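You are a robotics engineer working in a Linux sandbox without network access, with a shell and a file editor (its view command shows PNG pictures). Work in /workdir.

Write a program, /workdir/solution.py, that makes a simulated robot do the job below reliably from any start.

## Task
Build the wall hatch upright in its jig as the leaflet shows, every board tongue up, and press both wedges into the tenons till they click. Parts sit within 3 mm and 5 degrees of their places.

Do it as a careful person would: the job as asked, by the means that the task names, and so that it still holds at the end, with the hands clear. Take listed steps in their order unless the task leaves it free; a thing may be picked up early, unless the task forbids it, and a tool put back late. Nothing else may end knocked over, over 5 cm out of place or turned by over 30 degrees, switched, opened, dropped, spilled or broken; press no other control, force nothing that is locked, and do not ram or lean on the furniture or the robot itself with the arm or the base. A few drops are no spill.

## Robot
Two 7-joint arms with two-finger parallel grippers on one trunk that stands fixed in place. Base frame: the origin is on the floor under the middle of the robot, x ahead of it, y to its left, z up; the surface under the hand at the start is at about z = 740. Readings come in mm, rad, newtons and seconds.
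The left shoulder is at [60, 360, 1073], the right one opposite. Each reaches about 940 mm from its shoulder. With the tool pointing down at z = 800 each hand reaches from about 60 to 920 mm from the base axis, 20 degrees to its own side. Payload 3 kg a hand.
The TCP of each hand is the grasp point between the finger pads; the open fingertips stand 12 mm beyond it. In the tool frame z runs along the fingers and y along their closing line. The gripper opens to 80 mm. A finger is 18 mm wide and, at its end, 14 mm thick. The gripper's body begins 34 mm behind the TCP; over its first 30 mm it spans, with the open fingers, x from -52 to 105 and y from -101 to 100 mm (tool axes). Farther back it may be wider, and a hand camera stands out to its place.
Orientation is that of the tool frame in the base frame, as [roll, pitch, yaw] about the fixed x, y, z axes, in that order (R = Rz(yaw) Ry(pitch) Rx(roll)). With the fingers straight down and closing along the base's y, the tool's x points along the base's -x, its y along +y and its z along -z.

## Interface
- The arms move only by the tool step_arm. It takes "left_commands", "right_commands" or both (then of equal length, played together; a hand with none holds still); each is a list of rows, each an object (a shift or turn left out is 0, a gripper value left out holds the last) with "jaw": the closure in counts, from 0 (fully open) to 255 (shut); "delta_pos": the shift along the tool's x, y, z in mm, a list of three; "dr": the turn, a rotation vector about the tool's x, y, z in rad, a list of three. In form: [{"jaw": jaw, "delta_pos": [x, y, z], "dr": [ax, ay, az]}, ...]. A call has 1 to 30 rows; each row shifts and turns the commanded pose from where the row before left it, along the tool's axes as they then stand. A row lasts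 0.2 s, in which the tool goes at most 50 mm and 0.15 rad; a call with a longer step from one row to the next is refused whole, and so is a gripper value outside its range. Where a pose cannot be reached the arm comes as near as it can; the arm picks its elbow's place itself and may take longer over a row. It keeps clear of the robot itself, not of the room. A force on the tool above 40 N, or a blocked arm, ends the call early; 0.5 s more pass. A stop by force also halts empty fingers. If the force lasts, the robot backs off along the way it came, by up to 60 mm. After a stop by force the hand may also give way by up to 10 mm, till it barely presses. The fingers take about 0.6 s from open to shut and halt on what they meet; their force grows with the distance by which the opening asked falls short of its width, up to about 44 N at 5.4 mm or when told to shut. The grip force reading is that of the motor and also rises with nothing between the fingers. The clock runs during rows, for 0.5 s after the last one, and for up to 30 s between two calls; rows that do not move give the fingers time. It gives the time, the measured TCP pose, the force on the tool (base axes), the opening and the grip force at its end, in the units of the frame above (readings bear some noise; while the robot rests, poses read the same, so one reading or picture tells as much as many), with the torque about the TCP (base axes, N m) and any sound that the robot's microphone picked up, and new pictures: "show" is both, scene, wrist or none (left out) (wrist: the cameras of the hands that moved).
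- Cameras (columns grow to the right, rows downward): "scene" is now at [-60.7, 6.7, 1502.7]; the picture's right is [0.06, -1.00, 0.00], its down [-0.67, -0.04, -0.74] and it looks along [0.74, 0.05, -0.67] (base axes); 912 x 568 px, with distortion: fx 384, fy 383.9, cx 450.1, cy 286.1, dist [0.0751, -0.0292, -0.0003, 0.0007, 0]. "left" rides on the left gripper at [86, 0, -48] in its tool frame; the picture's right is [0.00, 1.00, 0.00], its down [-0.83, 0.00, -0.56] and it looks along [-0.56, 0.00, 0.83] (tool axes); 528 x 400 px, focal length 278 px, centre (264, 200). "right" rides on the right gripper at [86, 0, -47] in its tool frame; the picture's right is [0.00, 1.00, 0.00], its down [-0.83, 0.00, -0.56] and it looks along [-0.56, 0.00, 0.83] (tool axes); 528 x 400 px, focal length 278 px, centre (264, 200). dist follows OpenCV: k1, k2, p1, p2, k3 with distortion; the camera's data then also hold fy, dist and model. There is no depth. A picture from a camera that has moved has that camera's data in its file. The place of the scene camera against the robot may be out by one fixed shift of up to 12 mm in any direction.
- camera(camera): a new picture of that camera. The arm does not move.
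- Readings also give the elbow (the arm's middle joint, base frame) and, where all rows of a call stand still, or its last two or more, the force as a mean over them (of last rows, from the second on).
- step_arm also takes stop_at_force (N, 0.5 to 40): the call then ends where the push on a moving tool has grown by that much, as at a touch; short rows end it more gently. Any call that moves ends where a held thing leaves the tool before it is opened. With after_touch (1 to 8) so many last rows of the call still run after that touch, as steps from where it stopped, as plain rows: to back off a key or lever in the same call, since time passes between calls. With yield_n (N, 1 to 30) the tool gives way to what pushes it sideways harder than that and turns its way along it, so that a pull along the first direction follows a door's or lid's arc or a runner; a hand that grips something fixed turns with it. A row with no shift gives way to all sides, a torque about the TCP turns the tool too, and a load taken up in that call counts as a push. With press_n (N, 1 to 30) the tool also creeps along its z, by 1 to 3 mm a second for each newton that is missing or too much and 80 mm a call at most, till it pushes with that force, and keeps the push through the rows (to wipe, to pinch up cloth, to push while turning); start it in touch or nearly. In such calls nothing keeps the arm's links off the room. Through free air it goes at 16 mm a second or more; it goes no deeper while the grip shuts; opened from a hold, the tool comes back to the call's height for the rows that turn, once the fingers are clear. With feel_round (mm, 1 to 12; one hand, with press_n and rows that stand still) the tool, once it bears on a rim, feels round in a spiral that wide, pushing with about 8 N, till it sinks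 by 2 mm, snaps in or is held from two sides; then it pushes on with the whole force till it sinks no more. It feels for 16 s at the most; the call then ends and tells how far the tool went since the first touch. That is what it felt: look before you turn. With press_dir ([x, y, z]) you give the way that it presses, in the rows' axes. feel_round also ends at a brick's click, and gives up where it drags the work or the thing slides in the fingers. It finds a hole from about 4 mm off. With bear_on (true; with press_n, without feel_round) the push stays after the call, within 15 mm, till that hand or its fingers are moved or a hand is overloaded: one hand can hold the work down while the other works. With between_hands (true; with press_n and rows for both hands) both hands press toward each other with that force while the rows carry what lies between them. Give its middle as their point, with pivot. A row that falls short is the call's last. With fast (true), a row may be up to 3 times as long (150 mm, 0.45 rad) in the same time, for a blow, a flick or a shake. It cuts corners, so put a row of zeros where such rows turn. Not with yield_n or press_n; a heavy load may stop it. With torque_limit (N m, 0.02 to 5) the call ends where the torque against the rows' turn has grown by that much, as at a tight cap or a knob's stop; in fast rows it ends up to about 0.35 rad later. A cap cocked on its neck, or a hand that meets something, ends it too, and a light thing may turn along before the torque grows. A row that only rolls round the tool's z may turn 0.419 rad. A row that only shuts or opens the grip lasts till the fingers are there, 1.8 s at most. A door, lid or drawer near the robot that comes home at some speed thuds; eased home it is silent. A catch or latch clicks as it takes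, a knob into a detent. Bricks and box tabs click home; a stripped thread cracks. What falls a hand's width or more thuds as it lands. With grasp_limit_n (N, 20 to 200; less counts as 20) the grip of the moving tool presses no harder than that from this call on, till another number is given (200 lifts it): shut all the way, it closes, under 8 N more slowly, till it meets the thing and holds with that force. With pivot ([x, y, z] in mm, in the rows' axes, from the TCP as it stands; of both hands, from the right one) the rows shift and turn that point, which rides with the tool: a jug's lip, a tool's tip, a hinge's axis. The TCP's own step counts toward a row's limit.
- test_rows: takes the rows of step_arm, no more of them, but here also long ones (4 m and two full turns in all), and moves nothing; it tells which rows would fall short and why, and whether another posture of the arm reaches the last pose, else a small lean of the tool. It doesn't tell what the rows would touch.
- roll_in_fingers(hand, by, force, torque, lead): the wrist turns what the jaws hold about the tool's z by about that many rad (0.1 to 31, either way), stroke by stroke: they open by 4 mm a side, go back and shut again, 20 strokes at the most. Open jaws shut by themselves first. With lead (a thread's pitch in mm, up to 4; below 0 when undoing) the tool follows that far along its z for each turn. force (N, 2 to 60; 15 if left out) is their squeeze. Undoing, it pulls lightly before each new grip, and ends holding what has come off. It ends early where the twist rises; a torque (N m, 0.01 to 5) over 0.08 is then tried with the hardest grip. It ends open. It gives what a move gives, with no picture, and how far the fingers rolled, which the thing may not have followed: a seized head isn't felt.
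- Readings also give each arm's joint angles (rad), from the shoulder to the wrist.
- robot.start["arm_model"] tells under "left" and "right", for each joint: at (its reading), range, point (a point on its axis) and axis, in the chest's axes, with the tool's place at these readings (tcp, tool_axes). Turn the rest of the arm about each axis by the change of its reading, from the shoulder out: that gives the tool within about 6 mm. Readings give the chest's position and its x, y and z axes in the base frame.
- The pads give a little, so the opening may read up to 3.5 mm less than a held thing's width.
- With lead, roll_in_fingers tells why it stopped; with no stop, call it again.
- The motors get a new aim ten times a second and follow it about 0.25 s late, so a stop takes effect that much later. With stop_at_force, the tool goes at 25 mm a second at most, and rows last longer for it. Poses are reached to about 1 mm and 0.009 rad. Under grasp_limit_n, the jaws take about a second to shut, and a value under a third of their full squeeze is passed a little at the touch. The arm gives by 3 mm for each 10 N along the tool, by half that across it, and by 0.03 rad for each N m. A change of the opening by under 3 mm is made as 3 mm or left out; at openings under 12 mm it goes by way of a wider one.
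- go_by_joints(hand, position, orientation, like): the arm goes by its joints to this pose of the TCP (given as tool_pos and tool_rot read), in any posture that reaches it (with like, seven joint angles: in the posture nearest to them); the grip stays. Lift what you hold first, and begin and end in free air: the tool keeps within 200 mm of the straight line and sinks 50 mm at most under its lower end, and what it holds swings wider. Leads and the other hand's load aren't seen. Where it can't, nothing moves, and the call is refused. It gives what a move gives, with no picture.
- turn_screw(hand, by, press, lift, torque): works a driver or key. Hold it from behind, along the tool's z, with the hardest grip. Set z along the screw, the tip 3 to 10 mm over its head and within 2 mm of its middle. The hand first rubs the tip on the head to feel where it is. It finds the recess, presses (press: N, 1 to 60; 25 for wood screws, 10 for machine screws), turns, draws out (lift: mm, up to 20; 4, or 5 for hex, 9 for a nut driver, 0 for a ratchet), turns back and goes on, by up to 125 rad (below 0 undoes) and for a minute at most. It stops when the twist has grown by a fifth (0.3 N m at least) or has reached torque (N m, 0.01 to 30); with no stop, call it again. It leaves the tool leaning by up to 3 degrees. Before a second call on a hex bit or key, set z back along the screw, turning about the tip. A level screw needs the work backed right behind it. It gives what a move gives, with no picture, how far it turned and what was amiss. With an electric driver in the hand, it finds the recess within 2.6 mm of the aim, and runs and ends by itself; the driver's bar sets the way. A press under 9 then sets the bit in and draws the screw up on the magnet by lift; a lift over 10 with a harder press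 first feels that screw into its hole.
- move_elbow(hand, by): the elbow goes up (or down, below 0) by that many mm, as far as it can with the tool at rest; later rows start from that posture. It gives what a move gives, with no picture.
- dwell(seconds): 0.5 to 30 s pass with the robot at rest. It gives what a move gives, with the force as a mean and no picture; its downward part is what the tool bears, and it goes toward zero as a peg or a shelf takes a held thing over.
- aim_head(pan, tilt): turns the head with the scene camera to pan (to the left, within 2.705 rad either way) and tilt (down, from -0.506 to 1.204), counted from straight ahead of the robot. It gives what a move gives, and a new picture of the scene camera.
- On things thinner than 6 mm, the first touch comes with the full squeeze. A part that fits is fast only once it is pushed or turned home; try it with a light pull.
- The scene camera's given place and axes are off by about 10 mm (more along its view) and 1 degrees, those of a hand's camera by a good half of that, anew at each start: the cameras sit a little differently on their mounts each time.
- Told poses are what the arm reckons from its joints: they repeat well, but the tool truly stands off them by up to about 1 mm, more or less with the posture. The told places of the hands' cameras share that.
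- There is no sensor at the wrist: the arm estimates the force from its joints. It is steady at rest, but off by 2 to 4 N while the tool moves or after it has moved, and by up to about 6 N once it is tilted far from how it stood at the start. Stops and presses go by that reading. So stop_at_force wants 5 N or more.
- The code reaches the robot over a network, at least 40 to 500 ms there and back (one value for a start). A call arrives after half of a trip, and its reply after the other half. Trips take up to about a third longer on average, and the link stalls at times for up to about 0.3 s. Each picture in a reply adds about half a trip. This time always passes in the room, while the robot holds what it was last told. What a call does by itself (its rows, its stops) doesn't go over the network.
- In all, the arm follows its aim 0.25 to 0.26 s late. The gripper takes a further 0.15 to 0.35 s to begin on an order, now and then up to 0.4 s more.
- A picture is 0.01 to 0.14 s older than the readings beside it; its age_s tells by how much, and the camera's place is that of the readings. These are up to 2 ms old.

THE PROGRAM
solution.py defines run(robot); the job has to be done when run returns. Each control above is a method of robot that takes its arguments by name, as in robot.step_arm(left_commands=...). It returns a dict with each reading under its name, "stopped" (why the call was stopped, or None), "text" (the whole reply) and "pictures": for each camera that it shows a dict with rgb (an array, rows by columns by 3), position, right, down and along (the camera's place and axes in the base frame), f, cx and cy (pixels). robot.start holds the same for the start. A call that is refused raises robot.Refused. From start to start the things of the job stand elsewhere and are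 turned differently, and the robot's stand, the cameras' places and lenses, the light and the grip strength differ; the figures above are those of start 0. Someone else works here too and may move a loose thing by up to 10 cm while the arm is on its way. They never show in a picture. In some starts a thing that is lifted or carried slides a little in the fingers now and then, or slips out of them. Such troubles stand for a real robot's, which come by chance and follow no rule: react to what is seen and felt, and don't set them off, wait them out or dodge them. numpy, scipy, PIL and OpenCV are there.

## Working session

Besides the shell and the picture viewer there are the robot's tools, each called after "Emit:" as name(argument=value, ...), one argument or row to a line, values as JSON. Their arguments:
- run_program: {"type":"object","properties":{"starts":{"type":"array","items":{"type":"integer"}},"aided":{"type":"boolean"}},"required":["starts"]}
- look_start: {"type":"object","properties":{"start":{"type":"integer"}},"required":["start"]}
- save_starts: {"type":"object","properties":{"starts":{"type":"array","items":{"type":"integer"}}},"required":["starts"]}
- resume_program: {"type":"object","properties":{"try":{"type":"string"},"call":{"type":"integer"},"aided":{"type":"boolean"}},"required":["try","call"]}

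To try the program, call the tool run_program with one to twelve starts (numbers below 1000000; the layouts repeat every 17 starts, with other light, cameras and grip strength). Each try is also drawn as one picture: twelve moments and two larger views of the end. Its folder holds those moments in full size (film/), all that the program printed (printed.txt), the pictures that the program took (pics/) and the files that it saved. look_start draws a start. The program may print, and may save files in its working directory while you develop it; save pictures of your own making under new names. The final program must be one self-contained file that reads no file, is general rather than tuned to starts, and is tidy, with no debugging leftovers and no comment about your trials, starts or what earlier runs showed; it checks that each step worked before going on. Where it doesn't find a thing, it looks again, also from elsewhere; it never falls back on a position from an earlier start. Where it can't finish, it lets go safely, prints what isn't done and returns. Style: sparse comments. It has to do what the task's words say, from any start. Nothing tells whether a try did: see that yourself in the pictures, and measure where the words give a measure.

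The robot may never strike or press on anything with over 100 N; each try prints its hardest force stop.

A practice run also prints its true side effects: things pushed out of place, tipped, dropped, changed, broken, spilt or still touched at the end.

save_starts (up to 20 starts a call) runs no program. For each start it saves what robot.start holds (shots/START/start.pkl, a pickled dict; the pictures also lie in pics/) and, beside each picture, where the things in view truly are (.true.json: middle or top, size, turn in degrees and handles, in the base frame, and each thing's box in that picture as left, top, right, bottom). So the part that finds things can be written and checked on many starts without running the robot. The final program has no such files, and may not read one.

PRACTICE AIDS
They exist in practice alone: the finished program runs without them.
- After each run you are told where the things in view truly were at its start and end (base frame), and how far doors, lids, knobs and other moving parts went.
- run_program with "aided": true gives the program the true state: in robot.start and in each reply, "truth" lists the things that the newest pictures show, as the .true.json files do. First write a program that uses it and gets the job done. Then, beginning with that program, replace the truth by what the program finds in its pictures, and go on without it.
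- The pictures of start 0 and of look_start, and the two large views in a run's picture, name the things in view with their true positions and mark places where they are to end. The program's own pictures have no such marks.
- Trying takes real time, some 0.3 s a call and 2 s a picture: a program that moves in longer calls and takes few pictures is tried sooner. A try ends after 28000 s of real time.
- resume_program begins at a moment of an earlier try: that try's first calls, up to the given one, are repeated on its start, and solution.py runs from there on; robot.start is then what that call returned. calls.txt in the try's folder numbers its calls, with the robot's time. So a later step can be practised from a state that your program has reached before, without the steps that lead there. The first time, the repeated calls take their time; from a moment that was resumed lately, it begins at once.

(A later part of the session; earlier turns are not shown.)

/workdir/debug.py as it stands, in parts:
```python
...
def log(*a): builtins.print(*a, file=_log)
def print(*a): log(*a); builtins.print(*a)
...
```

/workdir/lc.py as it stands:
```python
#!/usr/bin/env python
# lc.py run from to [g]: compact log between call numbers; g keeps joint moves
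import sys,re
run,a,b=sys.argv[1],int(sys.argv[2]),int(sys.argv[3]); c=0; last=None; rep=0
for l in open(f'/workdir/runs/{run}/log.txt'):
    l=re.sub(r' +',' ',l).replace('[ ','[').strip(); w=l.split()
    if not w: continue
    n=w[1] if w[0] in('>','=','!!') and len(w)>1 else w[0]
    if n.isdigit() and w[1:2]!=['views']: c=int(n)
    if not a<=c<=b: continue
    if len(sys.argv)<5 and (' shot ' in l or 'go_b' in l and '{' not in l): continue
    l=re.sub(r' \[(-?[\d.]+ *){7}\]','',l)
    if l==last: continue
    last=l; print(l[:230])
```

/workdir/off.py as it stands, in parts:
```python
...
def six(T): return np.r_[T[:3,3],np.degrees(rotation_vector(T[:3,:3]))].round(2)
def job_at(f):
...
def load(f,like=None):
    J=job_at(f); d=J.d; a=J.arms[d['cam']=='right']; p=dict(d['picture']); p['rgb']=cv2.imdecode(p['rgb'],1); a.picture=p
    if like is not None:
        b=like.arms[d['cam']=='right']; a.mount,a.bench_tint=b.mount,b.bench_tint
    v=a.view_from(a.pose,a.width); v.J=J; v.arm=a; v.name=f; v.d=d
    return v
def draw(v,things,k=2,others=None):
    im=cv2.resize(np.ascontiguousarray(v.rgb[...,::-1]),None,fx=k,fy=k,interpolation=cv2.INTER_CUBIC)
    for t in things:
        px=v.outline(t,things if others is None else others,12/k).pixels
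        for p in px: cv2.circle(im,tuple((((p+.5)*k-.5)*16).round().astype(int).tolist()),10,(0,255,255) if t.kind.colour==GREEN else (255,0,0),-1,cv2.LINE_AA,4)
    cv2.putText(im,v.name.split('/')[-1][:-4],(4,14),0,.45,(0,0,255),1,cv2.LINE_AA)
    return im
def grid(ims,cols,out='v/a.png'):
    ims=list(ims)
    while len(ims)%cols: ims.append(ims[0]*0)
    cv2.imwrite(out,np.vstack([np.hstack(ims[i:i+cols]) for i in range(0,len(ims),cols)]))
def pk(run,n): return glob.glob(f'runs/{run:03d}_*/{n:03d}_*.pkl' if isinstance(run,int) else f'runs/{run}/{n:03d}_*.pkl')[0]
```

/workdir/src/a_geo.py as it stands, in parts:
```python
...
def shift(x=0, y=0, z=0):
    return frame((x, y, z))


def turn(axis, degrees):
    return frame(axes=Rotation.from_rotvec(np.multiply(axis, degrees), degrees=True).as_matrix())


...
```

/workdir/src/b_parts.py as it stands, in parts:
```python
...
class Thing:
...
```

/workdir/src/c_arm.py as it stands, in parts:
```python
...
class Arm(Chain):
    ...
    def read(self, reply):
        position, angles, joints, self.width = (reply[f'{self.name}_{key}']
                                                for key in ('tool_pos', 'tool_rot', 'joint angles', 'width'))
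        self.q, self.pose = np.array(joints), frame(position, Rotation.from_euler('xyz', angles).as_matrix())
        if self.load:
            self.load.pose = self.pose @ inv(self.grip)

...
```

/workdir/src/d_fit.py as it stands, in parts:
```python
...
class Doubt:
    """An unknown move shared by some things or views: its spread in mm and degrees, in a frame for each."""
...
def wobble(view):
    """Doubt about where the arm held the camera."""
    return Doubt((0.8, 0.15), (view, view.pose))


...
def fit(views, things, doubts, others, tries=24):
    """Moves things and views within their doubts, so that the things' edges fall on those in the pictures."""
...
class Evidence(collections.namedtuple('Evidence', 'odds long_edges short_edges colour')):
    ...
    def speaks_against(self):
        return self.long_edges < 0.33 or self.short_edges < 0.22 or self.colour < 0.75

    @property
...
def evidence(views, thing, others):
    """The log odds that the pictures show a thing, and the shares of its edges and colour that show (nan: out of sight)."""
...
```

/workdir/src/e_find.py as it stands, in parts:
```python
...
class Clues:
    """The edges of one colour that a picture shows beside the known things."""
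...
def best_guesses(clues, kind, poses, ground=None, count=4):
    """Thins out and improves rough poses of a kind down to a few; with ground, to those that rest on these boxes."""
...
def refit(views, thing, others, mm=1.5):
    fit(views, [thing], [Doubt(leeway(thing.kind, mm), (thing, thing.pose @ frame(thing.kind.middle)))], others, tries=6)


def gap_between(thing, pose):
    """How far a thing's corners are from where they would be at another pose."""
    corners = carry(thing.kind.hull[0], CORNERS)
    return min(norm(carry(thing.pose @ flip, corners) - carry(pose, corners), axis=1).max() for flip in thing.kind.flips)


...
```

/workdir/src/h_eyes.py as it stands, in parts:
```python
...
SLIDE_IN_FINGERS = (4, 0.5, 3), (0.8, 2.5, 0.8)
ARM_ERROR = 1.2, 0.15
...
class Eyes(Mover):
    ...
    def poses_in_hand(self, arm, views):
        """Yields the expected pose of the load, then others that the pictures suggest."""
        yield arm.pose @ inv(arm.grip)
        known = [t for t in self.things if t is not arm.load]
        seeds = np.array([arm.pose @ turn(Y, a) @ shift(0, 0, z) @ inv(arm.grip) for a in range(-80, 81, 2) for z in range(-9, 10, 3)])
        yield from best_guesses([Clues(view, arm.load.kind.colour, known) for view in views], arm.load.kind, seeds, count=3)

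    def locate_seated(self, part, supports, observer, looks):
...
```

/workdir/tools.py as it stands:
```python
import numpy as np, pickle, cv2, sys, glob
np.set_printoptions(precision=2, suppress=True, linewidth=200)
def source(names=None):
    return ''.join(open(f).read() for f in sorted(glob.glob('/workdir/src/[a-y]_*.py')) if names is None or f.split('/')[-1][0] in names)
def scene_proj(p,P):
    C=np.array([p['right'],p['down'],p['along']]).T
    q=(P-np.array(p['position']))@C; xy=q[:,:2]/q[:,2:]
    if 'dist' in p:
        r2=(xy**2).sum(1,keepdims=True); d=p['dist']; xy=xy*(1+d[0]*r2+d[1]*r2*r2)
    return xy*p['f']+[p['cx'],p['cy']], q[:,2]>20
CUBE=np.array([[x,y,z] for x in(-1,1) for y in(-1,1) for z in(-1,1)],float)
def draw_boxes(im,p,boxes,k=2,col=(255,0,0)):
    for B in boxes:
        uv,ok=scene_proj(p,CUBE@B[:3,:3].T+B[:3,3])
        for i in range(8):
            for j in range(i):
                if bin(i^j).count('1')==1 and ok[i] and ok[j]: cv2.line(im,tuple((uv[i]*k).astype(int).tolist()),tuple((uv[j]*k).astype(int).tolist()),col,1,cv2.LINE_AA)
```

View /workdir/v/a.png

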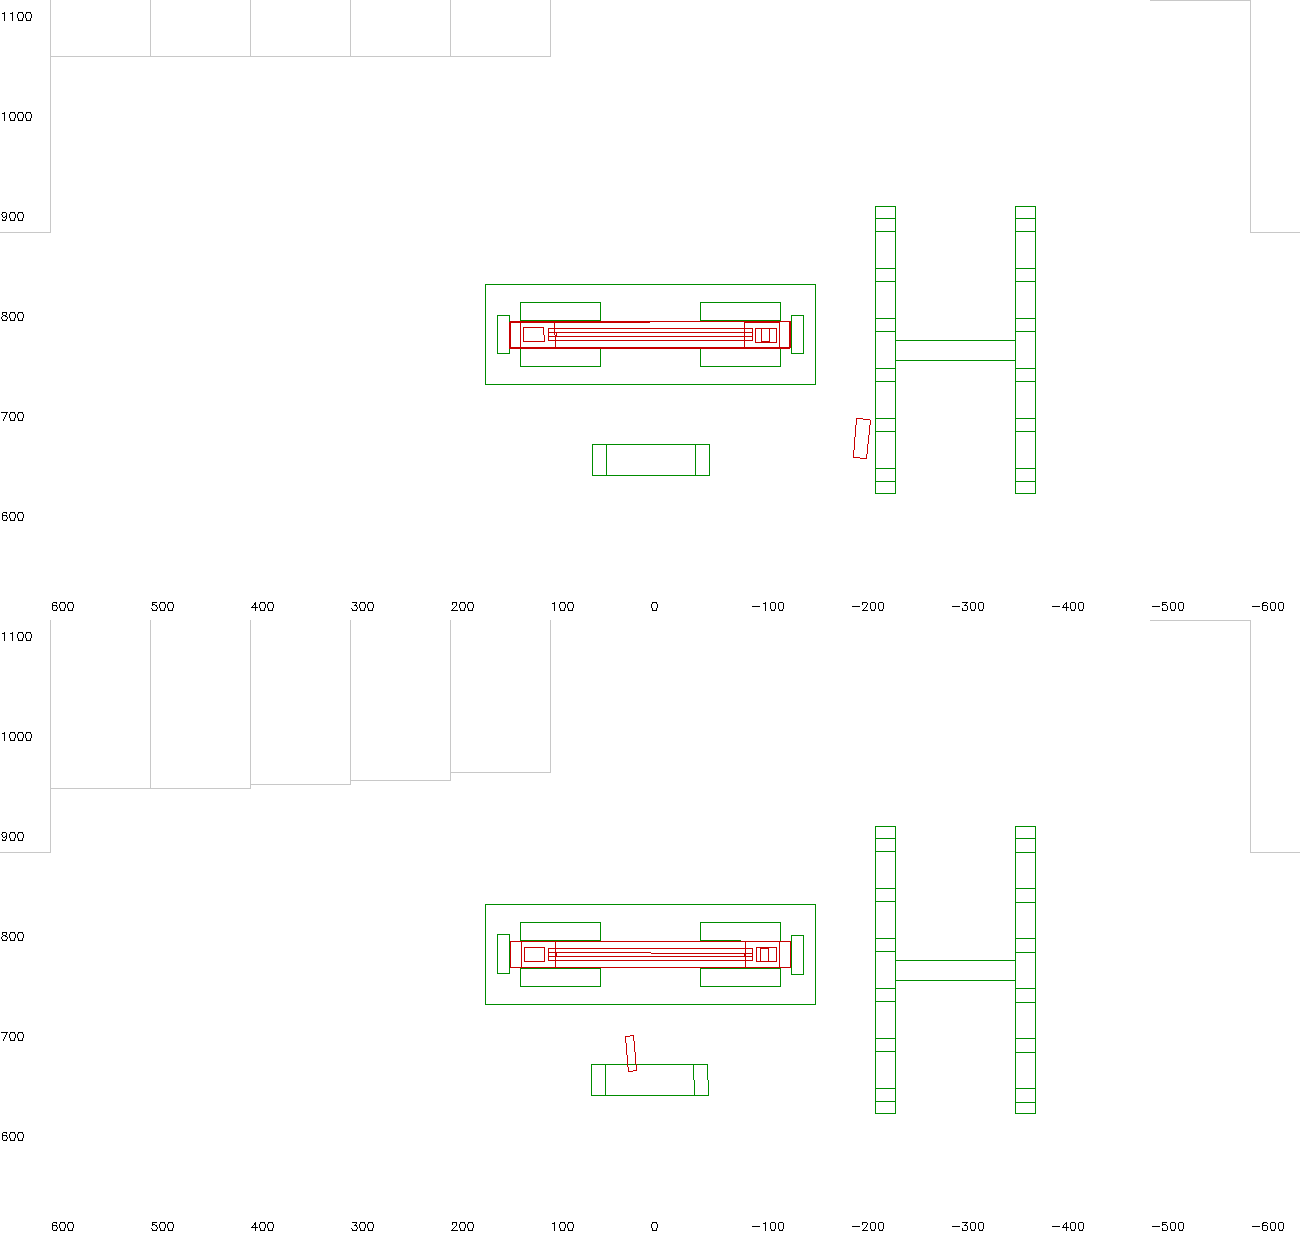

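```bash
cd /workdir && ./lc.py 023_start9 737 749 | cut -c1-260; ./lc.py 023_start9 763 772 | cut -c1-260;  ./lc.py 023_start9 788 794 | cut -c1-260; ./lc.py 023_start6 660 750 | grep -v "^1 views\|^[0-9] views" | cut -c1-180 | head -50
```

```text
737 1724.7 l step [784.8, 115.8, 1079.7] w 24.6 [0.3, 1.1, -0.3]
> 737 confirm left wedge wedge[785.5 115. 1036.6] right
PLACED left wedge cpu 290
= 737 plan_pick [wedge[644.4 82.3 746.8]] [right wedge] 1.0 -> [wedge[644.4 82.3 746.8] left 115 0 ..5]
> 737 grasp wedge[644.4 82.3 746.8] left 115 0 . 9
745 1746.1 l step [654.2, 83.1, 808.7] w 16.6 [-0.4, 0.9, -0.8]
> 745 check_pick left wedge[644.4 82.3 746.8]
1 views wedge[644.2 81. 746.9] E(53 0.70 0.82 0.97)
747 1748.4 l step [654.3, 81.9, 808.8] w 16.6 [-0.1, 1.2, -0.9]
748 1752.0 l step [654.6, 81.1, 758.3] w 16.6 [0.8, 1.6, 1.1] {'stopped in row 4 (left hand)': "the force on the tool changed by as much as was asked; the commanded pose now lies on the row's line, as far along as the tool got"}
749 1753.8 l step [654.0, 82.1, 809.1] w 16.6 [0.3, 1.6, 0.0]
!! 749 grasp Lost lost track of a wedge
> 749 search [right wedge]
> 749 look_round 330
6 views wedge[658.1 24.1 765.1] E(-10 0.20 0.21 0.00)
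6 views wedge[658.7 -25.2 765.2] E(-14 0.21 0.19 0.00)
6 views wedge[785.2 -116.7 1036.4] E(0 nan nan nan)
6 views wedge[644.5 81.7 747.3] E(158 0.71 0.70 0.99)
6 views wedge[644.5 81.5 747.3] E(146 0.70 0.70 0.99)
6 views wedge[644.4 81.4 747.6] E(151 0.69 0.72 0.99)
6 views wedge[645. 84.7 746.5] E(59 0.36 0.51 0.77)
6 views wedge[644.4 81.6 747.3] E(152 0.72 0.70 0.99)
FOUND wedge[644.4 81.6 747.3] span up ('tenon wedge', [644.0, 82.0, 747.0], -86.0, 90)
= 763 plan_pick [wedge[644.4 81.6 747.3]] [right wedge] 1.0 -> [wedge[644.4 81.6 747.3] left 115 0 ..5]
> 763 grasp wedge[644.4 81.6 747.3] left 115 0 . 9
768 1801.0 l step [654.7, 82.3, 809.5] w 17.0 [-0.2, 0.8, 0.2]
> 768 check_pick left wedge[644.4 81.6 747.3]
1 views wedge[644.4 81. 747.4] E(54 0.71 0.81 0.97)
770 1803.1 l step [654.7, 81.6, 809.5] w 17.0 [0.4, 0.8, 0.1]
771 1806.5 l step [655.0, 81.6, 758.3] w 16.8 [-0.6, 2.0, 5.2]
772 1808.5 l step [654.5, 82.2, 809.9] w 17.0 [1.3, 1.1, -0.2]
!! 772 grasp Lost lost track of a wedge
> 772 search [right wedge]
> 772 look_round 330
6 views wedge[659.7 24.8 765. ] E(-13 0.28 0.03 0.00)
6 views wedge[659.1 -26.4 764.8] E(-9 0.28 0.10 0.00)
6 views wedge[785.2 -116.7 1036.4] E(0 nan nan nan)
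6 views wedge[644.9 81.6 746.4] E(167 0.74 0.67 0.99)
6 views wedge[644.9 81.7 746.2] E(164 0.72 0.71 1.00)
6 views wedge[644.8 81.5 746.8] E(163 0.72 0.70 1.00)
6 views wedge[645. 80.4 745.8] E(96 0.51 0.60 0.94)
6 views wedge[644.9 81.6 746.3] E(165 0.74 0.69 0.99)
FOUND wedge[644.9 81.6 746.3] span up [1. 0. -0.] ('tenon wedge', [644.0, 82.0, 747.0], -86.0, 90)
= 788 plan_pick [wedge[644.9 81.6 746.3]] [right wedge] 1.0 -> [wedge[644.9 81.6 746.3] right 54 0 ..5]
> 788 grasp wedge[644.9 81.6 746.3] right 54 0 . 9
790 1848.4 r step [654.9, 81.8, 808.4] w 16.1 [-0.1, 1.2, 1.9]
> 790 check_pick right wedge[644.9 81.6 746.3]
1 views wedge[644.3 81.4 746.4] E(52 0.67 0.81 1.00)
792 1850.7 r step [654.3, 82.2, 809.2] w 16.1 [-0.9, 1.7, 1.3]
793 1854.1 r step [653.8, 82.0, 758.6] w 16.6 [-3.1, -1.8, 9.5]
794 1856.0 r step [654.1, 81.6, 809.0] w 16.1 [-0.6, 0.2, 0.1]
!! 794 grasp Lost lost track of a wedge
> 794 search [right wedge]
> 794 look_round 330
663 1435.4 r step [547.5, -226.3, 951.2] w 79.5 [0.2, -0.7, -1.1]
FOUND wedge[709. -5.2 742.4] span up ('tenon wedge', [710.0, -6.0, 743.0], 104.0, 85)
= 669 plan_pick [wedge[653.4 3.6 762.5] wedge[709. -5.2 742.4]] [left wedge right wedge] 1.0 -> [wedge[653.4 3.6 762.5] right 93 0 ..5]
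> 669 grasp wedge[653.4 3.6 762.5] right 93 0 . 9
671 1453.9 r step [652.8, 16.0, 826.3] w 21.8 [0.4, -1.3, 2.4]
> 671 check_pick right wedge[653.4 3.6 762.5]
673 1455.9 r step [654.0, 15.0, 826.4] w 21.8 [0.2, -0.4, 1.9]
674 1459.1 r step [654.0, 15.0, 772.1] w 21.8 [0.1, 0.4, 1.1]
675 1460.4 r step [654.2, 14.8, 772.7] w 12.2 [-0.2, -0.7, 1.2]
676 1462.5 r step [654.2, 14.7, 827.1] w 12.2 [-0.2, -0.1, -0.6]
> 676 measure right [] {}
in hand change wedge[654.4 -5.7 823.5] 0.4s
truth tenon wedge [654.0, 0.0, 823.0] -20.0 85
> 677 insert right right wedge . [0. 0. 0.] 0
> 680 measure right [[stile[785.5 -112.3 894.5] grooved rail[785.4 -0.3 1020. ]] 0.8] {}
in hand change wedge[785.6 -116.7 1076.9] 4.6s
truth tenon wedge [785.0, -116.0, 1079.0] 87.0 177
689 1491.5 r step [785.7, -123.7, 1090.8] w 12.2 [-1.0, -0.6, -0.7]
690 1493.2 r step [786.1, -122.9, 1076.2] w 12.2 [-1.5, 0.6, 0.0]
691 1495.0 r step [785.9, -122.9, 1069.8] w 12.2 [-1.0, 1.0, -0.4] {'stopped in row 2 (right hand)': "the force on the tool changed by as much as was asked; the commanded pose now 
= 691 lower right 1060.5 9 -> 9.3
692 1512.5 r step [785.7, -119.9, 1069.4] w 12.2 [-2.2, -1.9, 7.6] {'the right tool went since the first touch': [-0.1, 2.6, -0.4]}
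693 1513.9 r step [786.5, -119.8, 1069.0] w 12.0 [-0.9, -0.5, -0.4] {'stopped in row 2 (right hand)': "the force on the tool changed by as much as was asked; the commanded pose now
= 693 lower right 1060.5 9 -> 8.5
= 693 enter right right wedge 1052.5 0 -> False
694 1515.2 r step [786.5, -119.9, 1076.0] w 12.0 [-0.4, -0.2, -1.4]
695 1516.5 r step [785.9, -123.3, 1090.3] w 12.0 [-0.2, 0.1, -1.3]
> 695 measure right [] {}
in hand change wedge[784.6 -115.8 1075.9] 0.1s
truth tenon wedge [785.0, -116.0, 1079.0] 92.0 168
> 697 insert right right wedge . [0. 0. 0.] 6
> 700 measure right [[stile[785.2 -112.4 894.4] grooved rail[785.2 -0.4 1019.7]] 0.8] {}
in hand change wedge[786.2 -116.8 1075.5] 5.0s
truth tenon wedge [786.0, -117.0, 1076.0] 92.0 168
710 1547.3 r step [785.7, -122.8, 1086.4] w 12.0 [0.1, -0.1, -0.4]
711 1548.9 r step [785.7, -123.0, 1072.5] w 12.0 [0.0, 1.0, 1.0]
712 1550.6 r step [785.8, -123.0, 1067.6] w 12.2 [0.5, 0.7, 1.1] {'stopped in row 2 (right hand)': "the force on the tool changed by as much as was asked; the commanded pose now li
= 712 lower right 1056.7 9 -> 10.9
713 1568.0 r step [785.2, -119.8, 1066.9] w 12.2 [-1.0, -0.7, 7.5] {'the right tool went since the first touch': [-0.3, 3.1, -0.3]}
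714 1569.4 r step [785.5, -120.0, 1066.8] w 12.2 [-0.9, 0.7, 1.5] {'stopped in row 2 (right hand)': "the force on the tool changed by as much as was asked; the commanded pose now l
= 714 lower right 1056.7 9 -> 10.1
= 714 enter right right wedge 1048.7 6 -> False
715 1570.7 r step [785.7, -120.0, 1071.8] w 12.2 [-1.2, 1.3, -1.1]
716 1572.0 r step [786.9, -123.3, 1086.2] w 12.2 [-1.0, 1.8, -0.1]
> 716 measure right [] {}
in hand change wedge[786.2 -116.2 1073.8] 0.1s
truth tenon wedge [786.0, -116.0, 1075.0] 92.0 168
> 718 insert right right wedge . [0. 0. 0.] 6
> 719 measure right [[stile[785.4 -112.4 894.3] grooved rail[785.5 -0. 1019.4]] 0.8] {}
in hand change wedge[785.3 -116.3 1074.3] 2.6s
```

```bash
cd /workdir && cp -r src src_bak5 && python - <<'E'
import re
def sub(f,a,b):
    s=open(f).read(); assert s.count(a)==1,(f,a,s.count(a)); open(f,'w').write(s.replace(a,b))
sub('src/d_fit.py','''        return self.long_edges < 0.33 or self.short_edges < 0.22 or self.colour < 0.75
''','''        return self.long_edges < 0.33 or self.short_edges < 0.22 or self.colour < (0.3 if self.long_edges > 0.55 else 0.75)
''')
sub('src/h_eyes.py','''        seeds = np.array([arm.pose @ turn(Y, a) @ shift(0, 0, z) @ inv(arm.grip) for a in range(-80, 81, 2) for z in range(-9, 10, 3)])
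        yield from best_guesses([Clues(view, arm.load.kind.colour, known) for view in views], arm.load.kind, seeds, count=3)
''','''        clues = [Clues(view, arm.load.kind.colour, known) for view in views]
        for angles, shifts in ((range(-10, 11), range(-9, 10, 3)), (range(-80, 81, 2), (0,))):
            slips = np.array([turn(Y, a) @ shift(x, 0, z) for a in angles for x in shifts for z in range(-9, 10, 3)])
            yield from best_guesses(clues, arm.load.kind, arm.pose @ slips @ inv(arm.grip), count=2)
''')
E
cat > t36.py <<'E'
from off import *
def case(run,ns,tool):
    J=job_at(pk(run,ns[0])); arm=J.arms[tool]; views=[load(pk(run,n)) for n in ns]; part=arm.load
    own=views[0]; t=time.time()
    doubts=[Doubt(SLIDE_IN_FINGERS,(part,arm.pose)),Doubt(ARM_ERROR,(part,arm.pose),(own,arm.pose))]
    before={v:v.pose for v in views}; g=arm.grip; res=[]
    for pose in J.poses_in_hand(arm,views):
        for v in views: v.pose=before[v]
        part.pose=pose; fit(views,[part],doubts+[wobble(v) for v in views],J.things); e=evidence(views,part,J.things)
        print(six(inv(arm.pose)@pose@g),'->',six(inv(arm.pose)@part.pose@g),part.middle,np.round(e,2),e.convinces); res.append((e.odds,part.pose))
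    part.pose=max(res,key=lambda r:r[0])[1]
    print([ (u['name'],u['centre'],u['yaw'],u['tilt']) for u in views[-1].d['truth'] if norm(part.middle-u['centre'])<30],'%.1fs'%(time.time()-t))
    return [draw(v,[part],1.5) for v in views]
if __name__=='__main__':
    ims=case('023_start3',[159,160],0)+case('023_start3',[147,149],0)
    grid(ims,2)
E
export OMP_NUM_THREADS=1 OPENBLAS_NUM_THREADS=1; python t36.py
```

```text
[ 0. -0.  0.  0.  0. -0.] -> [-1.14 -0.55 -3.26 -0.13  1.84 -0.15] [700.64 -75.97 922.98] [-113.71    0.21    0.14    0.84] False
[-2.41 -1.82  2.06 -0.37  5.52  0.45] -> [-3.75 -0.9   1.31 -0.05  5.45  0.32] [700.32 -78.82 917.49] [210.5    0.62   0.43   0.89] True
[-221.64    2.38   -2.07   13.84   -6.25   -0.24] -> [-221.78    2.35   -4.8    13.45   -6.46   -0.14] [ 549.61 -236.27  955.75] [-16.26   0.24   0.26   0.  ] False
[-100.77    1.36 -103.46   -4.58  -50.99   -1.41] -> [-103.01    0.33 -105.58   -4.82  -50.57   -1.11] [ 606.53 -110.89 1053.05] [-75.09   0.07   0.52   0.  ] False
[ -64.11    1.6  -124.83    2.64  -72.2     2.4 ] -> [ -62.87    1.26 -123.77    2.68  -71.61    2.58] [ 630.92  -68.51 1071.81] [-77.64   0.07   0.45   0.  ] False
[('grooved stile', [699.0, -82.0, 918.0], 140.0, 97)] 1.4s
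[ 0.  0.  0.  0.  0. -0.] -> [-0.23  0.07  0.76  0.   -0.13 -0.01] [768.04 276.57 807.67] [196.14   0.72   0.23   1.  ] True
[  3.28   1.43 -10.51  -8.45  -7.94   0.74] -> [  0.56   1.46 -10.12  -8.63  -8.4   -0.54] [766.46 279.95 822.11] [-44.11   0.22   0.24   0.97] False
[ 1.68  0.45 -5.38 13.33 -2.97 -1.66] -> [-0.19  1.37 -2.33 13.48 -0.46 -2.25] [767.53 275.62 811.13] [94.88  0.57  0.18  1.  ] False
[  93.79   -0.28 -171.35    3.68   48.42   -2.7 ] -> [  95.32   -0.25 -170.05    3.71   48.26   -2.69] [629.4  275.57 944.23] [-12.44   0.07   0.21    nan] False
[ 112.99    2.1  -267.68    3.85   57.03   -3.26] -> [ 112.99    2.1  -267.68    3.85   57.03   -3.26] [ 591.46  277.83 1036.26] [ 0. nan nan nan] False
[('grooved stile', [771.0, 276.0, 808.0], -90.0, 90)] 0.9s
```

View /workdir/v/a.png

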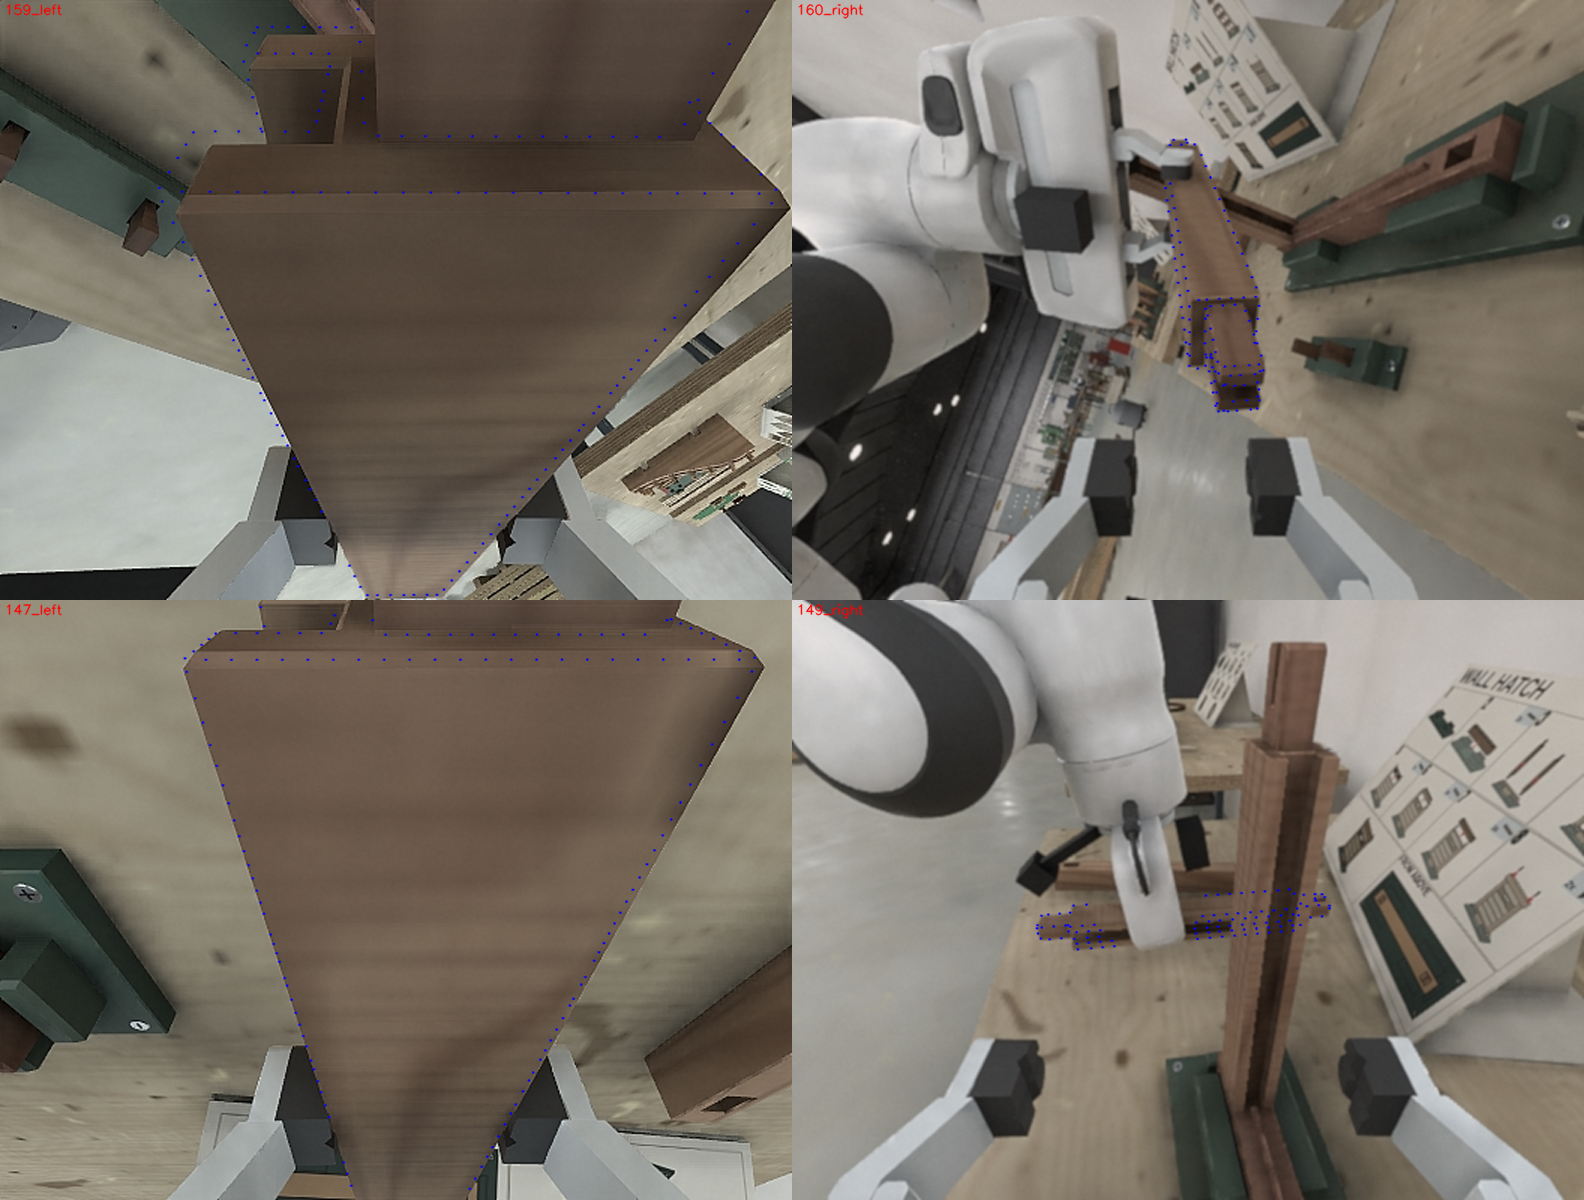

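```bash
cd /workdir && grep -h "FOUND .*board" runs/023_start*/log.txt | sed 's/  */ /g' | cut -c1-200; grep -l "FOUND .*board" runs/023_start*/log.txt; python - <<'E'
import pickle
d=pickle.load(open('/workdir/runs/023_start3/410_right.pkl','rb')) if 0 else pickle.load(open('/workdir/runs/023_start3/160_right.pkl','rb'))
print(d['truth'][:3])
E
ls runs/023_start3 | grep -v pkl; cat t34.py
```

```text
 FOUND pale board[ 844.8 -305.6 766.2] span [-0.01 1. -0. ] up [-0. -0. 1.] ('pale hatch board', [845.0, -305.0, 769.0], -90.0, 0)
 FOUND pale board[ 830.4 -290.4 764.8] span [-0.26 -0.96 0. ] up [1. 0. 0.] ('pale hatch board', [833.0, -292.0, 766.0], -105.0, 90)
 FOUND pale board[ 644.5 -304.7 766.9] span [-0. 1. 0.] up [-0.01 0. 1. ] ('pale hatch board', [645.0, -305.0, 769.0], -90.0, 0)
 FOUND pale board[ 817.4 -313.7 766.2] span [-0.18 -0.98 -0. ] up [ 1. -0. 0.] ('pale hatch board', [820.0, -314.0, 766.0], -100.0, 90)
 FOUND pale board[ 694.5 -304.2 767.1] span [0. 1. 0.01] up [-0.01 0.01 1. ] ('pale hatch board', [695.0, -304.0, 769.0], -90.0, 0)
 FOUND pale board[ 794.6 -303.8 768.1] span [ 0. 1. -0.] up [ 0.01 -0. 1. ] ('pale hatch board', [795.0, -303.0, 769.0], -90.0, 0)
 FOUND slotted board[ 745.4 -306.4 767.2] span [0. 1. 0.] up [0.02 0. 1. ] ('slotted hatch board', [745.0, -306.0, 769.0], -90.0, 0)
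 FOUND pale board[ 798.6 -306.3 766.3] span [-0.16 -0.99 0. ] up [1. 0. 0.] ('pale hatch board', [801.0, -306.0, 766.0], -99.0, 90)
 FOUND pale board[ 822.8 -271.9 796.8] span [-0.75 -0.66 -0. ] up [ 1. -0. 0.] ('pale hatch board', [825.0, -274.0, 795.0], -139.0, 90)
 FOUND pale board[ 763.9 -292.5 778.8] span [-0.01 -1. 0. ] up [-0. 0. 1.] ('pale hatch board', [764.0, -292.0, 781.0], -91.0, 0)
 FOUND slotted board[ 745. -376.9 767.7] span [0.02 1. 0.01] up [0. 0.01 1. ] ('slotted hatch board', [745.0, -377.0, 769.0], -91.0, 0)
 FOUND slotted board[ 744.9 -377.1 767.1] span [0.05 1. 0.01] up [0. 0.01 1. ] ('slotted hatch board', [745.0, -377.0, 769.0], -93.0, 0)
 FOUND slotted board[ 744.9 -389.7 766.9] span [0.02 1. 0.08] up [-0. 0.08 1. ] ('slotted hatch board', [745.0, -390.0, 768.0], -91.0, 4)
 FOUND slotted board[ 741.6 -302.5 765.3] span [0.11 0.99 0. ] up [ 1. 0. -0.] ('slotted hatch board', [739.0, -302.0, 766.0], -96.0, 90)
 FOUND pale board[ 824.5 -306.8 766.2] span [-0.22 -0.97 -0. ] up [ 1. -0. 0.] ('pale hatch board', [828.0, -307.0, 766.0], -103.0, 90)
 FOUND slotted board[ 744.6 -303.7 766.9] span [0. 1. 0.] up [-0.01 0. 1. ] ('slotted hatch board', [745.0, -304.0, 769.0], -90.0, 0)
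 FOUND pale board[ 645.6 -303.5 767.9] span [-0. 1. -0.] up [-0.01 -0. 1. ] ('pale hatch board', [645.0, -303.0, 769.0], -90.0, 0)
 FOUND pale board[ 782.6 -305.6 766.9] span [-0.01 1. -0. ] up [ 1. -0. 0.] ('pale hatch board', [780.0, -305.0, 766.0], -90.0, 90)
 FOUND pale board[ 822. -185.2 745.8] span [ 1. -0.02 -0. ] up [-1. -0. 0.] ('pale hatch board', [822.0, -188.0, 746.0], -1.0, 90)
 FOUND pale board[ 763.5 -183.6 746.2] span [-1. 0. -0.01] up [ 1. -0.01 0. ] ('pale hatch board', [763.0, -186.0, 746.0], 0.0, 90)
 FOUND pale board[ 733.2 -184. 746.5] span [ 1. -0.01 0. ] up [-1. 0. -0.] ('pale hatch board', [733.0, -186.0, 746.0], -1.0, 90)
 FOUND pale board[ 674.5 -287.6 778.4] span [-0.14 -0.99 -0. ] up [ 0. -0. 1.] ('pale hatch board', [675.0, -287.0, 781.0], -98.0, 0)
 FOUND slotted board[ 781. -302.3 766.5] span [ 0.33 0.95 -0. ] up [-1. -0. 0.] ('slotted hatch board', [783.0, -303.0, 766.0], -109.0, 90)
 FOUND pale board[ 770.6 -309.1 767. ] span [-0.04 -1. 0. ] up [-1. 0. 0.] ('pale hatch board', [768.0, -309.0, 766.0], -92.0, 90)
 FOUND pale board[ 764.6 -310.7 770.8] span [-0.04 -1. 0. ] up [1. 0. 0.] ('pale hatch board', [768.0, -309.0, 766.0], -92.0, 90)
 FOUND pale board[ 770.8 -309.1 766.6] span [0.04 1. 0. ] up [ 1. 0. -0.] ('pale hatch board', [768.0, -309.0, 766.0], -92.0, 90)
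runs/023_start0/log.txt
runs/023_start11/log.txt
runs/023_start12/log.txt
runs/023_start13/log.txt
runs/023_start3/log.txt
runs/023_start6/log.txt
runs/023_start7/log.txt
runs/023_start9/log.txt
[{'name': 'tongued rail', 'centre': [785.0, 0.0, 772.0], 'size': [280.0, 26.0, 40.0], 'yaw': 90.0, 'tilt': 0, 'foot_top_z': [752.0, 791.0]}, {'name': 'grooved rail', 'centre': [752.0, 451.0, 757.0], 'size': [280.0, 26.0, 34.0], 'yaw': -10.0, 'tilt': 0, 'foot_top_z': [740.0, 774.0]}, {'name': 'grooved stile', 'centre': [699.0, -82.0, 918.0], 'size': [34.0, 26.0, 281.0], 'yaw': 140.0, 'tilt': 97, 'foot_top_z': [883.0, 953.0]}]
calls.txt
film
film.png
log.txt
pics
printed.txt
solution.py
from off import *
run=sys.argv[1]; ns=[int(a) for a in sys.argv[3:]]; J=job_at(pk(run,int(sys.argv[2]))); w=next(a.load for a in J.arms if a.load)
ims=[]
for n in ns:
    v=load(pk(run,n)); arm=next(a for a in v.J.arms if a.load); grip=next(a.grip for a in J.arms if a.load); t=Thing(w.kind,arm.pose@inv(grip))
    k=5; im=draw(v,[t],k,[t]); c=(v.project(t.middle)[0]*k).astype(int); x,y=np.clip(c-240,0,np.array(im.shape[1::-1])-480); ims.append(im[y:y+480,x:x+480])
grid(ims,3)
```

```bash
cd /workdir && cat > t37.py <<'E'
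from off import *
import re
def measures(run):
    L=open(f'runs/{run}/log.txt').read().split('\n')
    for i,l in enumerate(L):
        m=re.match(r'> (\d+) measure (\w+) (.*)',l)
        if not m: continue
        shots=[]; ok=False; tr=''
        for j in range(i+1,len(L)):
            k=L[j].split()
            if k[1:2]==['shot']: shots.append(int(k[0]))
            if 'in hand change' in L[j]: ok=True; tr=L[j+1] if 'truth' in L[j+1] else ''; break
            if k[0] in('!!','>'): break
        if ok: yield int(m[1]),m[2],'0.8' in m[3],'stay' in m[3],shots,tr
def refit_case(run,hand,shots):
    views=[load(pk(run,n)) for n in shots]; J=views[0].J; arm=J.arms[hand=='right']; part=arm.load; own=views[0]
    doubts=[Doubt(SLIDE_IN_FINGERS,(part,arm.pose)),Doubt(ARM_ERROR,(part,arm.pose),(own,arm.pose))]
    before={v:v.pose for v in views}; res=[]
    for pose in J.poses_in_hand(arm,views):
        for v in views: v.pose=before[v]
        part.pose=pose; fit(views,[part],doubts+[wobble(v) for v in views],J.things); e=evidence(views,part,J.things)
        res.append((e.odds,part.pose,{v:v.pose for v in views}))
        if e.convinces and not e.short_edges<.42: break
    _,part.pose,vp=max(res,key=lambda r:r[0])
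    for v in views: v.pose=vp[v]
    return J,arm,part,views
if __name__=='__main__':
  for run in sys.argv[1:]:
    for n,hand,fine,stay,shots,tr in measures(run):
        if stay or (not fine and len(shots)<2 and 0): continue
        J,arm,part,views=refit_case(run,hand,shots); kind=part.kind; others=[t for t in J.things if t is not part]
        e0=evidence(views,part,J.things); out=[]
        for axis in (X,Y,Z):
            t=Thing(kind,part.pose@kind.core@turn(axis,180)@inv(kind.core))
            if gap_between(t,part.pose)<5: continue
            refit(views,t,others); e=evidence(views,t,others); out.append('%4d %.2f %.2f'%e[:3])
        print(run[9:],n,kind.name[:7].ljust(7),'F' if fine else ' ',len(views),'%4d %.2f %.2f |'%e0[:3],' | '.join(out),tr.split(']')[-1],flush=True)
E
export OMP_NUM_THREADS=1 OPENBLAS_NUM_THREADS=1; (python t37.py 023_start6 > /tmp/a6.txt &  python t37.py 023_start9 > /tmp/a9.txt; wait); cat /tmp/a6.txt /tmp/a9.txt
```

```text
6 67 tongued   1  220 0.59 0.71 |  160 0.57 0.81 |  164 0.59 0.80  -1.0 0
6 70 tongued F 3  774 0.67 0.64 |  566 0.69 0.66 |  565 0.70 0.66  -90.0 0
6 100 stile     2  155 0.70 nan |  152 0.71 nan |  148 0.70 nan |  152 0.69 nan  -92.0 90
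6 105 stile   F 3  631 0.77 0.66 |  581 0.76 0.44 |  318 0.69 0.39 |  333 0.71 0.46  -91.0 0
6 130 stile     2  294 0.71 0.56 |  284 0.70 0.50 |  224 0.67 0.47 |  209 0.67 0.31  -86.0 90
6 155 stile     2  269 0.68 0.54 |  254 0.67 0.41 |  224 0.59 0.23 |  229 0.60 0.26  92.0 90
6 165 stile   F 3  465 0.71 0.60 |  406 0.70 0.41 |  322 0.56 0.39 |  302 0.53 0.42  90.0 0
6 188 pale bo   2  570 0.70 0.41 |  307 0.64 0.25 |  301 0.64 0.31  -90.0 0
6 197 pale bo F 3  939 0.62 0.67 |  418 0.35 0.61 |  412 0.35 0.57  90.0 1
6 232 pale bo   2  550 0.58 0.60 |  212 0.44 0.43 |  216 0.45 0.44  -90.0 0
6 239 pale bo F 3 1007 0.71 0.68 |  431 0.48 0.58 |  430 0.48 0.56  90.0 0
6 281 pale bo   2  633 0.65 0.58 |  375 0.62 0.50 |  384 0.63 0.63  -90.0 3
6 291 pale bo F 3 1026 0.65 0.71 |  612 0.42 0.60 |  617 0.43 0.62  90.0 1
6 329 pale bo   2  691 0.69 0.75 |  375 0.46 0.59 |  366 0.46 0.58  -90.0 1
6 338 pale bo F 3 1185 0.69 0.65 |  667 0.45 0.54 |  680 0.45 0.54  -90.0 0
6 371 slotted   2  582 0.68 0.60 |  330 0.63 0.63 |  323 0.64 0.68  -90.0 0
6 395 slotted   2  780 0.72 0.74 |  365 0.55 0.56 |  365 0.54 0.56  -90.0 0
6 403 slotted F 3 1181 0.70 0.76 |  467 0.43 0.58 |  576 0.43 0.57  -90.0 0
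6 438 pale bo   2  342 0.55 0.46 |  211 0.40 0.46 |  209 0.40 0.46  -90.0 8
6 446 pale bo F 3  839 0.64 0.59 |  428 0.41 0.47 |  427 0.41 0.47  -90.0 0
6 476 grooved   2  253 0.60 0.64 |   81 0.45 0.64 |   77 0.44 0.57  8.0 4
6 500 grooved   2  250 0.72 0.70 |  232 0.66 0.66 |  235 0.65 0.65  8.0 90
6 518 grooved   2  269 0.66 0.67 |   71 0.48 0.69 |   84 0.50 0.70  -7.0 46
6 525 grooved F 3  617 0.65 0.70 |  302 0.61 0.67 |  299 0.60 0.65  -90.0 0
6 557 wedge     1   62 0.73 0.79 |   64 0.80 0.73 |   67 0.80 0.74  -90.0 0
6 585 wedge     1   26 nan 0.70 |   -6 nan 0.07 |    6 nan 0.48  -89.0 1
6 676 wedge     1   24 0.58 0.21 |   17 0.55 0.27 |   16 0.56 0.26  -20.0 85
6 680 wedge   F 3   46 0.54 0.49 |   75 0.73 0.71 |   74 0.73 0.68  87.0 177
6 695 wedge     2   24 0.52 0.43 |   46 0.69 0.62 |   32 0.63 0.29  92.0 168
6 700 wedge   F 3   40 0.49 0.65 |   74 0.77 0.75 |   82 0.77 0.75  92.0 168
6 716 wedge     2   18 0.53 nan |   45 0.78 nan |   44 0.77 nan  92.0 168
6 719 wedge   F 3   38 0.48 0.54 |   34 0.54 0.36 |   50 0.67 0.48  92.0 167
6 732 wedge     2   39 0.56 0.67 |   40 0.63 0.61 |   37 0.58 0.57  93.0 167
6 737 wedge   F 3   43 0.47 0.50 |   57 0.46 0.60 |   59 0.43 0.63  92.0 168
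6 775 wedge     1   43 nan 0.78 |  -11 nan 0.20 |  -14 nan 0.19  178.0 85
6 1161 wedge     3   69 0.74 0.66 |   20 0.39 0.23 |   25 0.41 0.42  10.0 89
6 1194 wedge     5  103 0.80 0.69 |   45 0.46 0.41 |   59 0.51 0.43  -89.0 1
6 1273 wedge     1   44 0.68 0.74 |   -2 nan 0.22 |   -3 nan 0.28  47.0 89
6 1277 wedge   F 3  102 0.75 0.72 |   46 0.57 0.68 |   48 0.65 0.44  -90.0 0
6 1330 wedge     5   86 0.69 0.60 |   20 0.44 0.36 |   32 0.47 0.35  -85.0 89
6 1346 wedge   F 3   96 0.76 0.63 |   17 0.40 0.53 |   24 0.40 0.55  -90.0 0
6 1499 wedge     1   40 nan 0.80 |    3 nan 0.39 |    0 nan 0.33  152.0 85
6 1526 wedge     1   35 nan 0.82 |   -4 nan 0.23 |   -4 nan 0.17  149.0 85
6 1541 wedge   F 3  153 0.73 0.65 |   79 0.55 0.49 |   75 0.54 0.44  91.0 1
9 66 tongued   1  100 0.50 nan |   64 0.54 nan |   58 0.53 nan  -1.0 0
9 69 tongued F 3  695 0.67 0.59 |  475 0.64 0.61 |  477 0.65 0.61  -90.0 1
9 92 stile     2  276 0.61 0.41 |  272 0.60 0.41 |  180 0.58 0.41 |  171 0.58 0.35  -91.0 90
9 97 stile   F 3  386 0.70 0.55 |  358 0.68 0.36 |  209 0.60 0.36 |  229 0.63 0.40  -89.0 0
9 127 stile     2  241 0.68 nan |  241 0.69 nan |  165 0.65 nan |  165 0.64 nan  -89.0 90
9 143 stile     1  186 0.71 0.60 |  173 0.72 0.54 |   -2 0.54 0.33 |   -4 0.55 0.35  -124.0 63
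9 152 stile   F 3  684 0.77 0.63 |  633 0.75 0.53 |  277 0.57 0.38 |  288 0.59 0.44  90.0 0
9 177 pale bo   2  645 0.70 0.65 |  425 0.61 0.59 |  420 0.61 0.59  -90.0 1
9 202 pale bo   2  538 0.69 0.64 |  334 0.47 0.54 |  334 0.47 0.55  -90.0 0
9 211 pale bo F 3  977 0.72 0.74 |  705 0.52 0.51 |  692 0.52 0.51  90.0 0
9 244 pale bo   2  573 0.64 0.44 |  320 0.52 0.43 |  318 0.51 0.40  -90.0 0
9 251 pale bo F 3  969 0.68 0.74 |  607 0.50 0.57 |  611 0.50 0.54  -90.0 0
9 288 pale bo   2  634 0.70 0.62 |  435 0.59 0.60 |  443 0.59 0.61  -98.0 0
9 298 pale bo F 3 1075 0.67 0.70 |  619 0.48 0.60 |  622 0.48 0.59  90.0 0
9 334 pale bo   2  495 0.57 0.63 |  259 0.46 0.64 |  260 0.46 0.54  -90.0 0
9 341 pale bo F 3 1128 0.68 0.72 |  652 0.51 0.63 |  657 0.51 0.61  90.0 0
9 374 slotted   2  567 0.69 0.72 |  333 0.60 0.60 |  390 0.57 0.54  -90.0 0
9 399 slotted   1  170 0.48 0.40 |   -6 0.39 0.25 |  -11 0.38 0.23  -109.0 90
9 413 slotted   2  755 0.61 0.63 |  250 0.45 0.49 |  250 0.45 0.46  -19.0 67
9 421 slotted F 3 1180 0.68 0.66 |  598 0.45 0.50 |  597 0.47 0.50  -90.0 0
9 453 pale bo   2  430 0.59 0.50 |  210 0.40 0.35 |  209 0.40 0.37  -90.0 9
9 481 pale bo   2  269 0.48 0.64 |  187 0.40 0.71 |  180 0.40 0.70  -92.0 90
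9 521 pale bo   1  100 0.51 0.50 |   71 0.46 0.45 |   68 0.45 0.45  -92.0 90
9 534 pale bo   2  570 0.55 0.28 |  165 0.46 0.13 |  154 0.46 0.13  -140.0 64
9 539 pale bo F 3  759 0.51 0.63 |  468 0.46 0.52 |  463 0.45 0.49  -90.0 0
9 567 grooved   2  237 0.64 0.65 |   66 0.47 0.60 |   75 0.47 0.62  11.0 0
9 589 grooved   2  194 0.59 0.61 |  179 0.61 0.62 |  177 0.60 0.62  37.0 90
9 612 grooved   2  393 0.70 0.76 |  181 0.64 0.70 |  179 0.64 0.73  11.0 74
9 620 grooved F 3  688 0.72 0.75 |  402 0.68 0.71 |  403 0.68 0.71  -90.0 0
9 655 wedge     1   76 0.75 0.73 |   51 0.71 0.62 |   48 0.68 0.68  -90.0 0
9 687 wedge     1   61 0.81 0.62 |   51 0.70 0.57 |   51 0.71 0.55  -90.0 1
9 717 wedge     1   61 0.79 0.79 |   49 0.77 0.22 |   60 0.80 0.55  -91.0 24
9 724 wedge   F 2   98 0.79 0.85 |   68 0.61 0.69 |   82 0.57 0.68  -91.0 1
9 848 wedge     1   59 0.79 0.81 |   14 0.68 0.24 |   14 0.65 0.26  -172.0 85
9 879 wedge     3   78 0.67 0.74 |   27 0.61 0.31 |   31 0.59 0.35  132.0 85
9 887 wedge   F 3  159 0.76 0.68 |   94 0.56 0.51 |   91 0.54 0.54  -89.0 0
```

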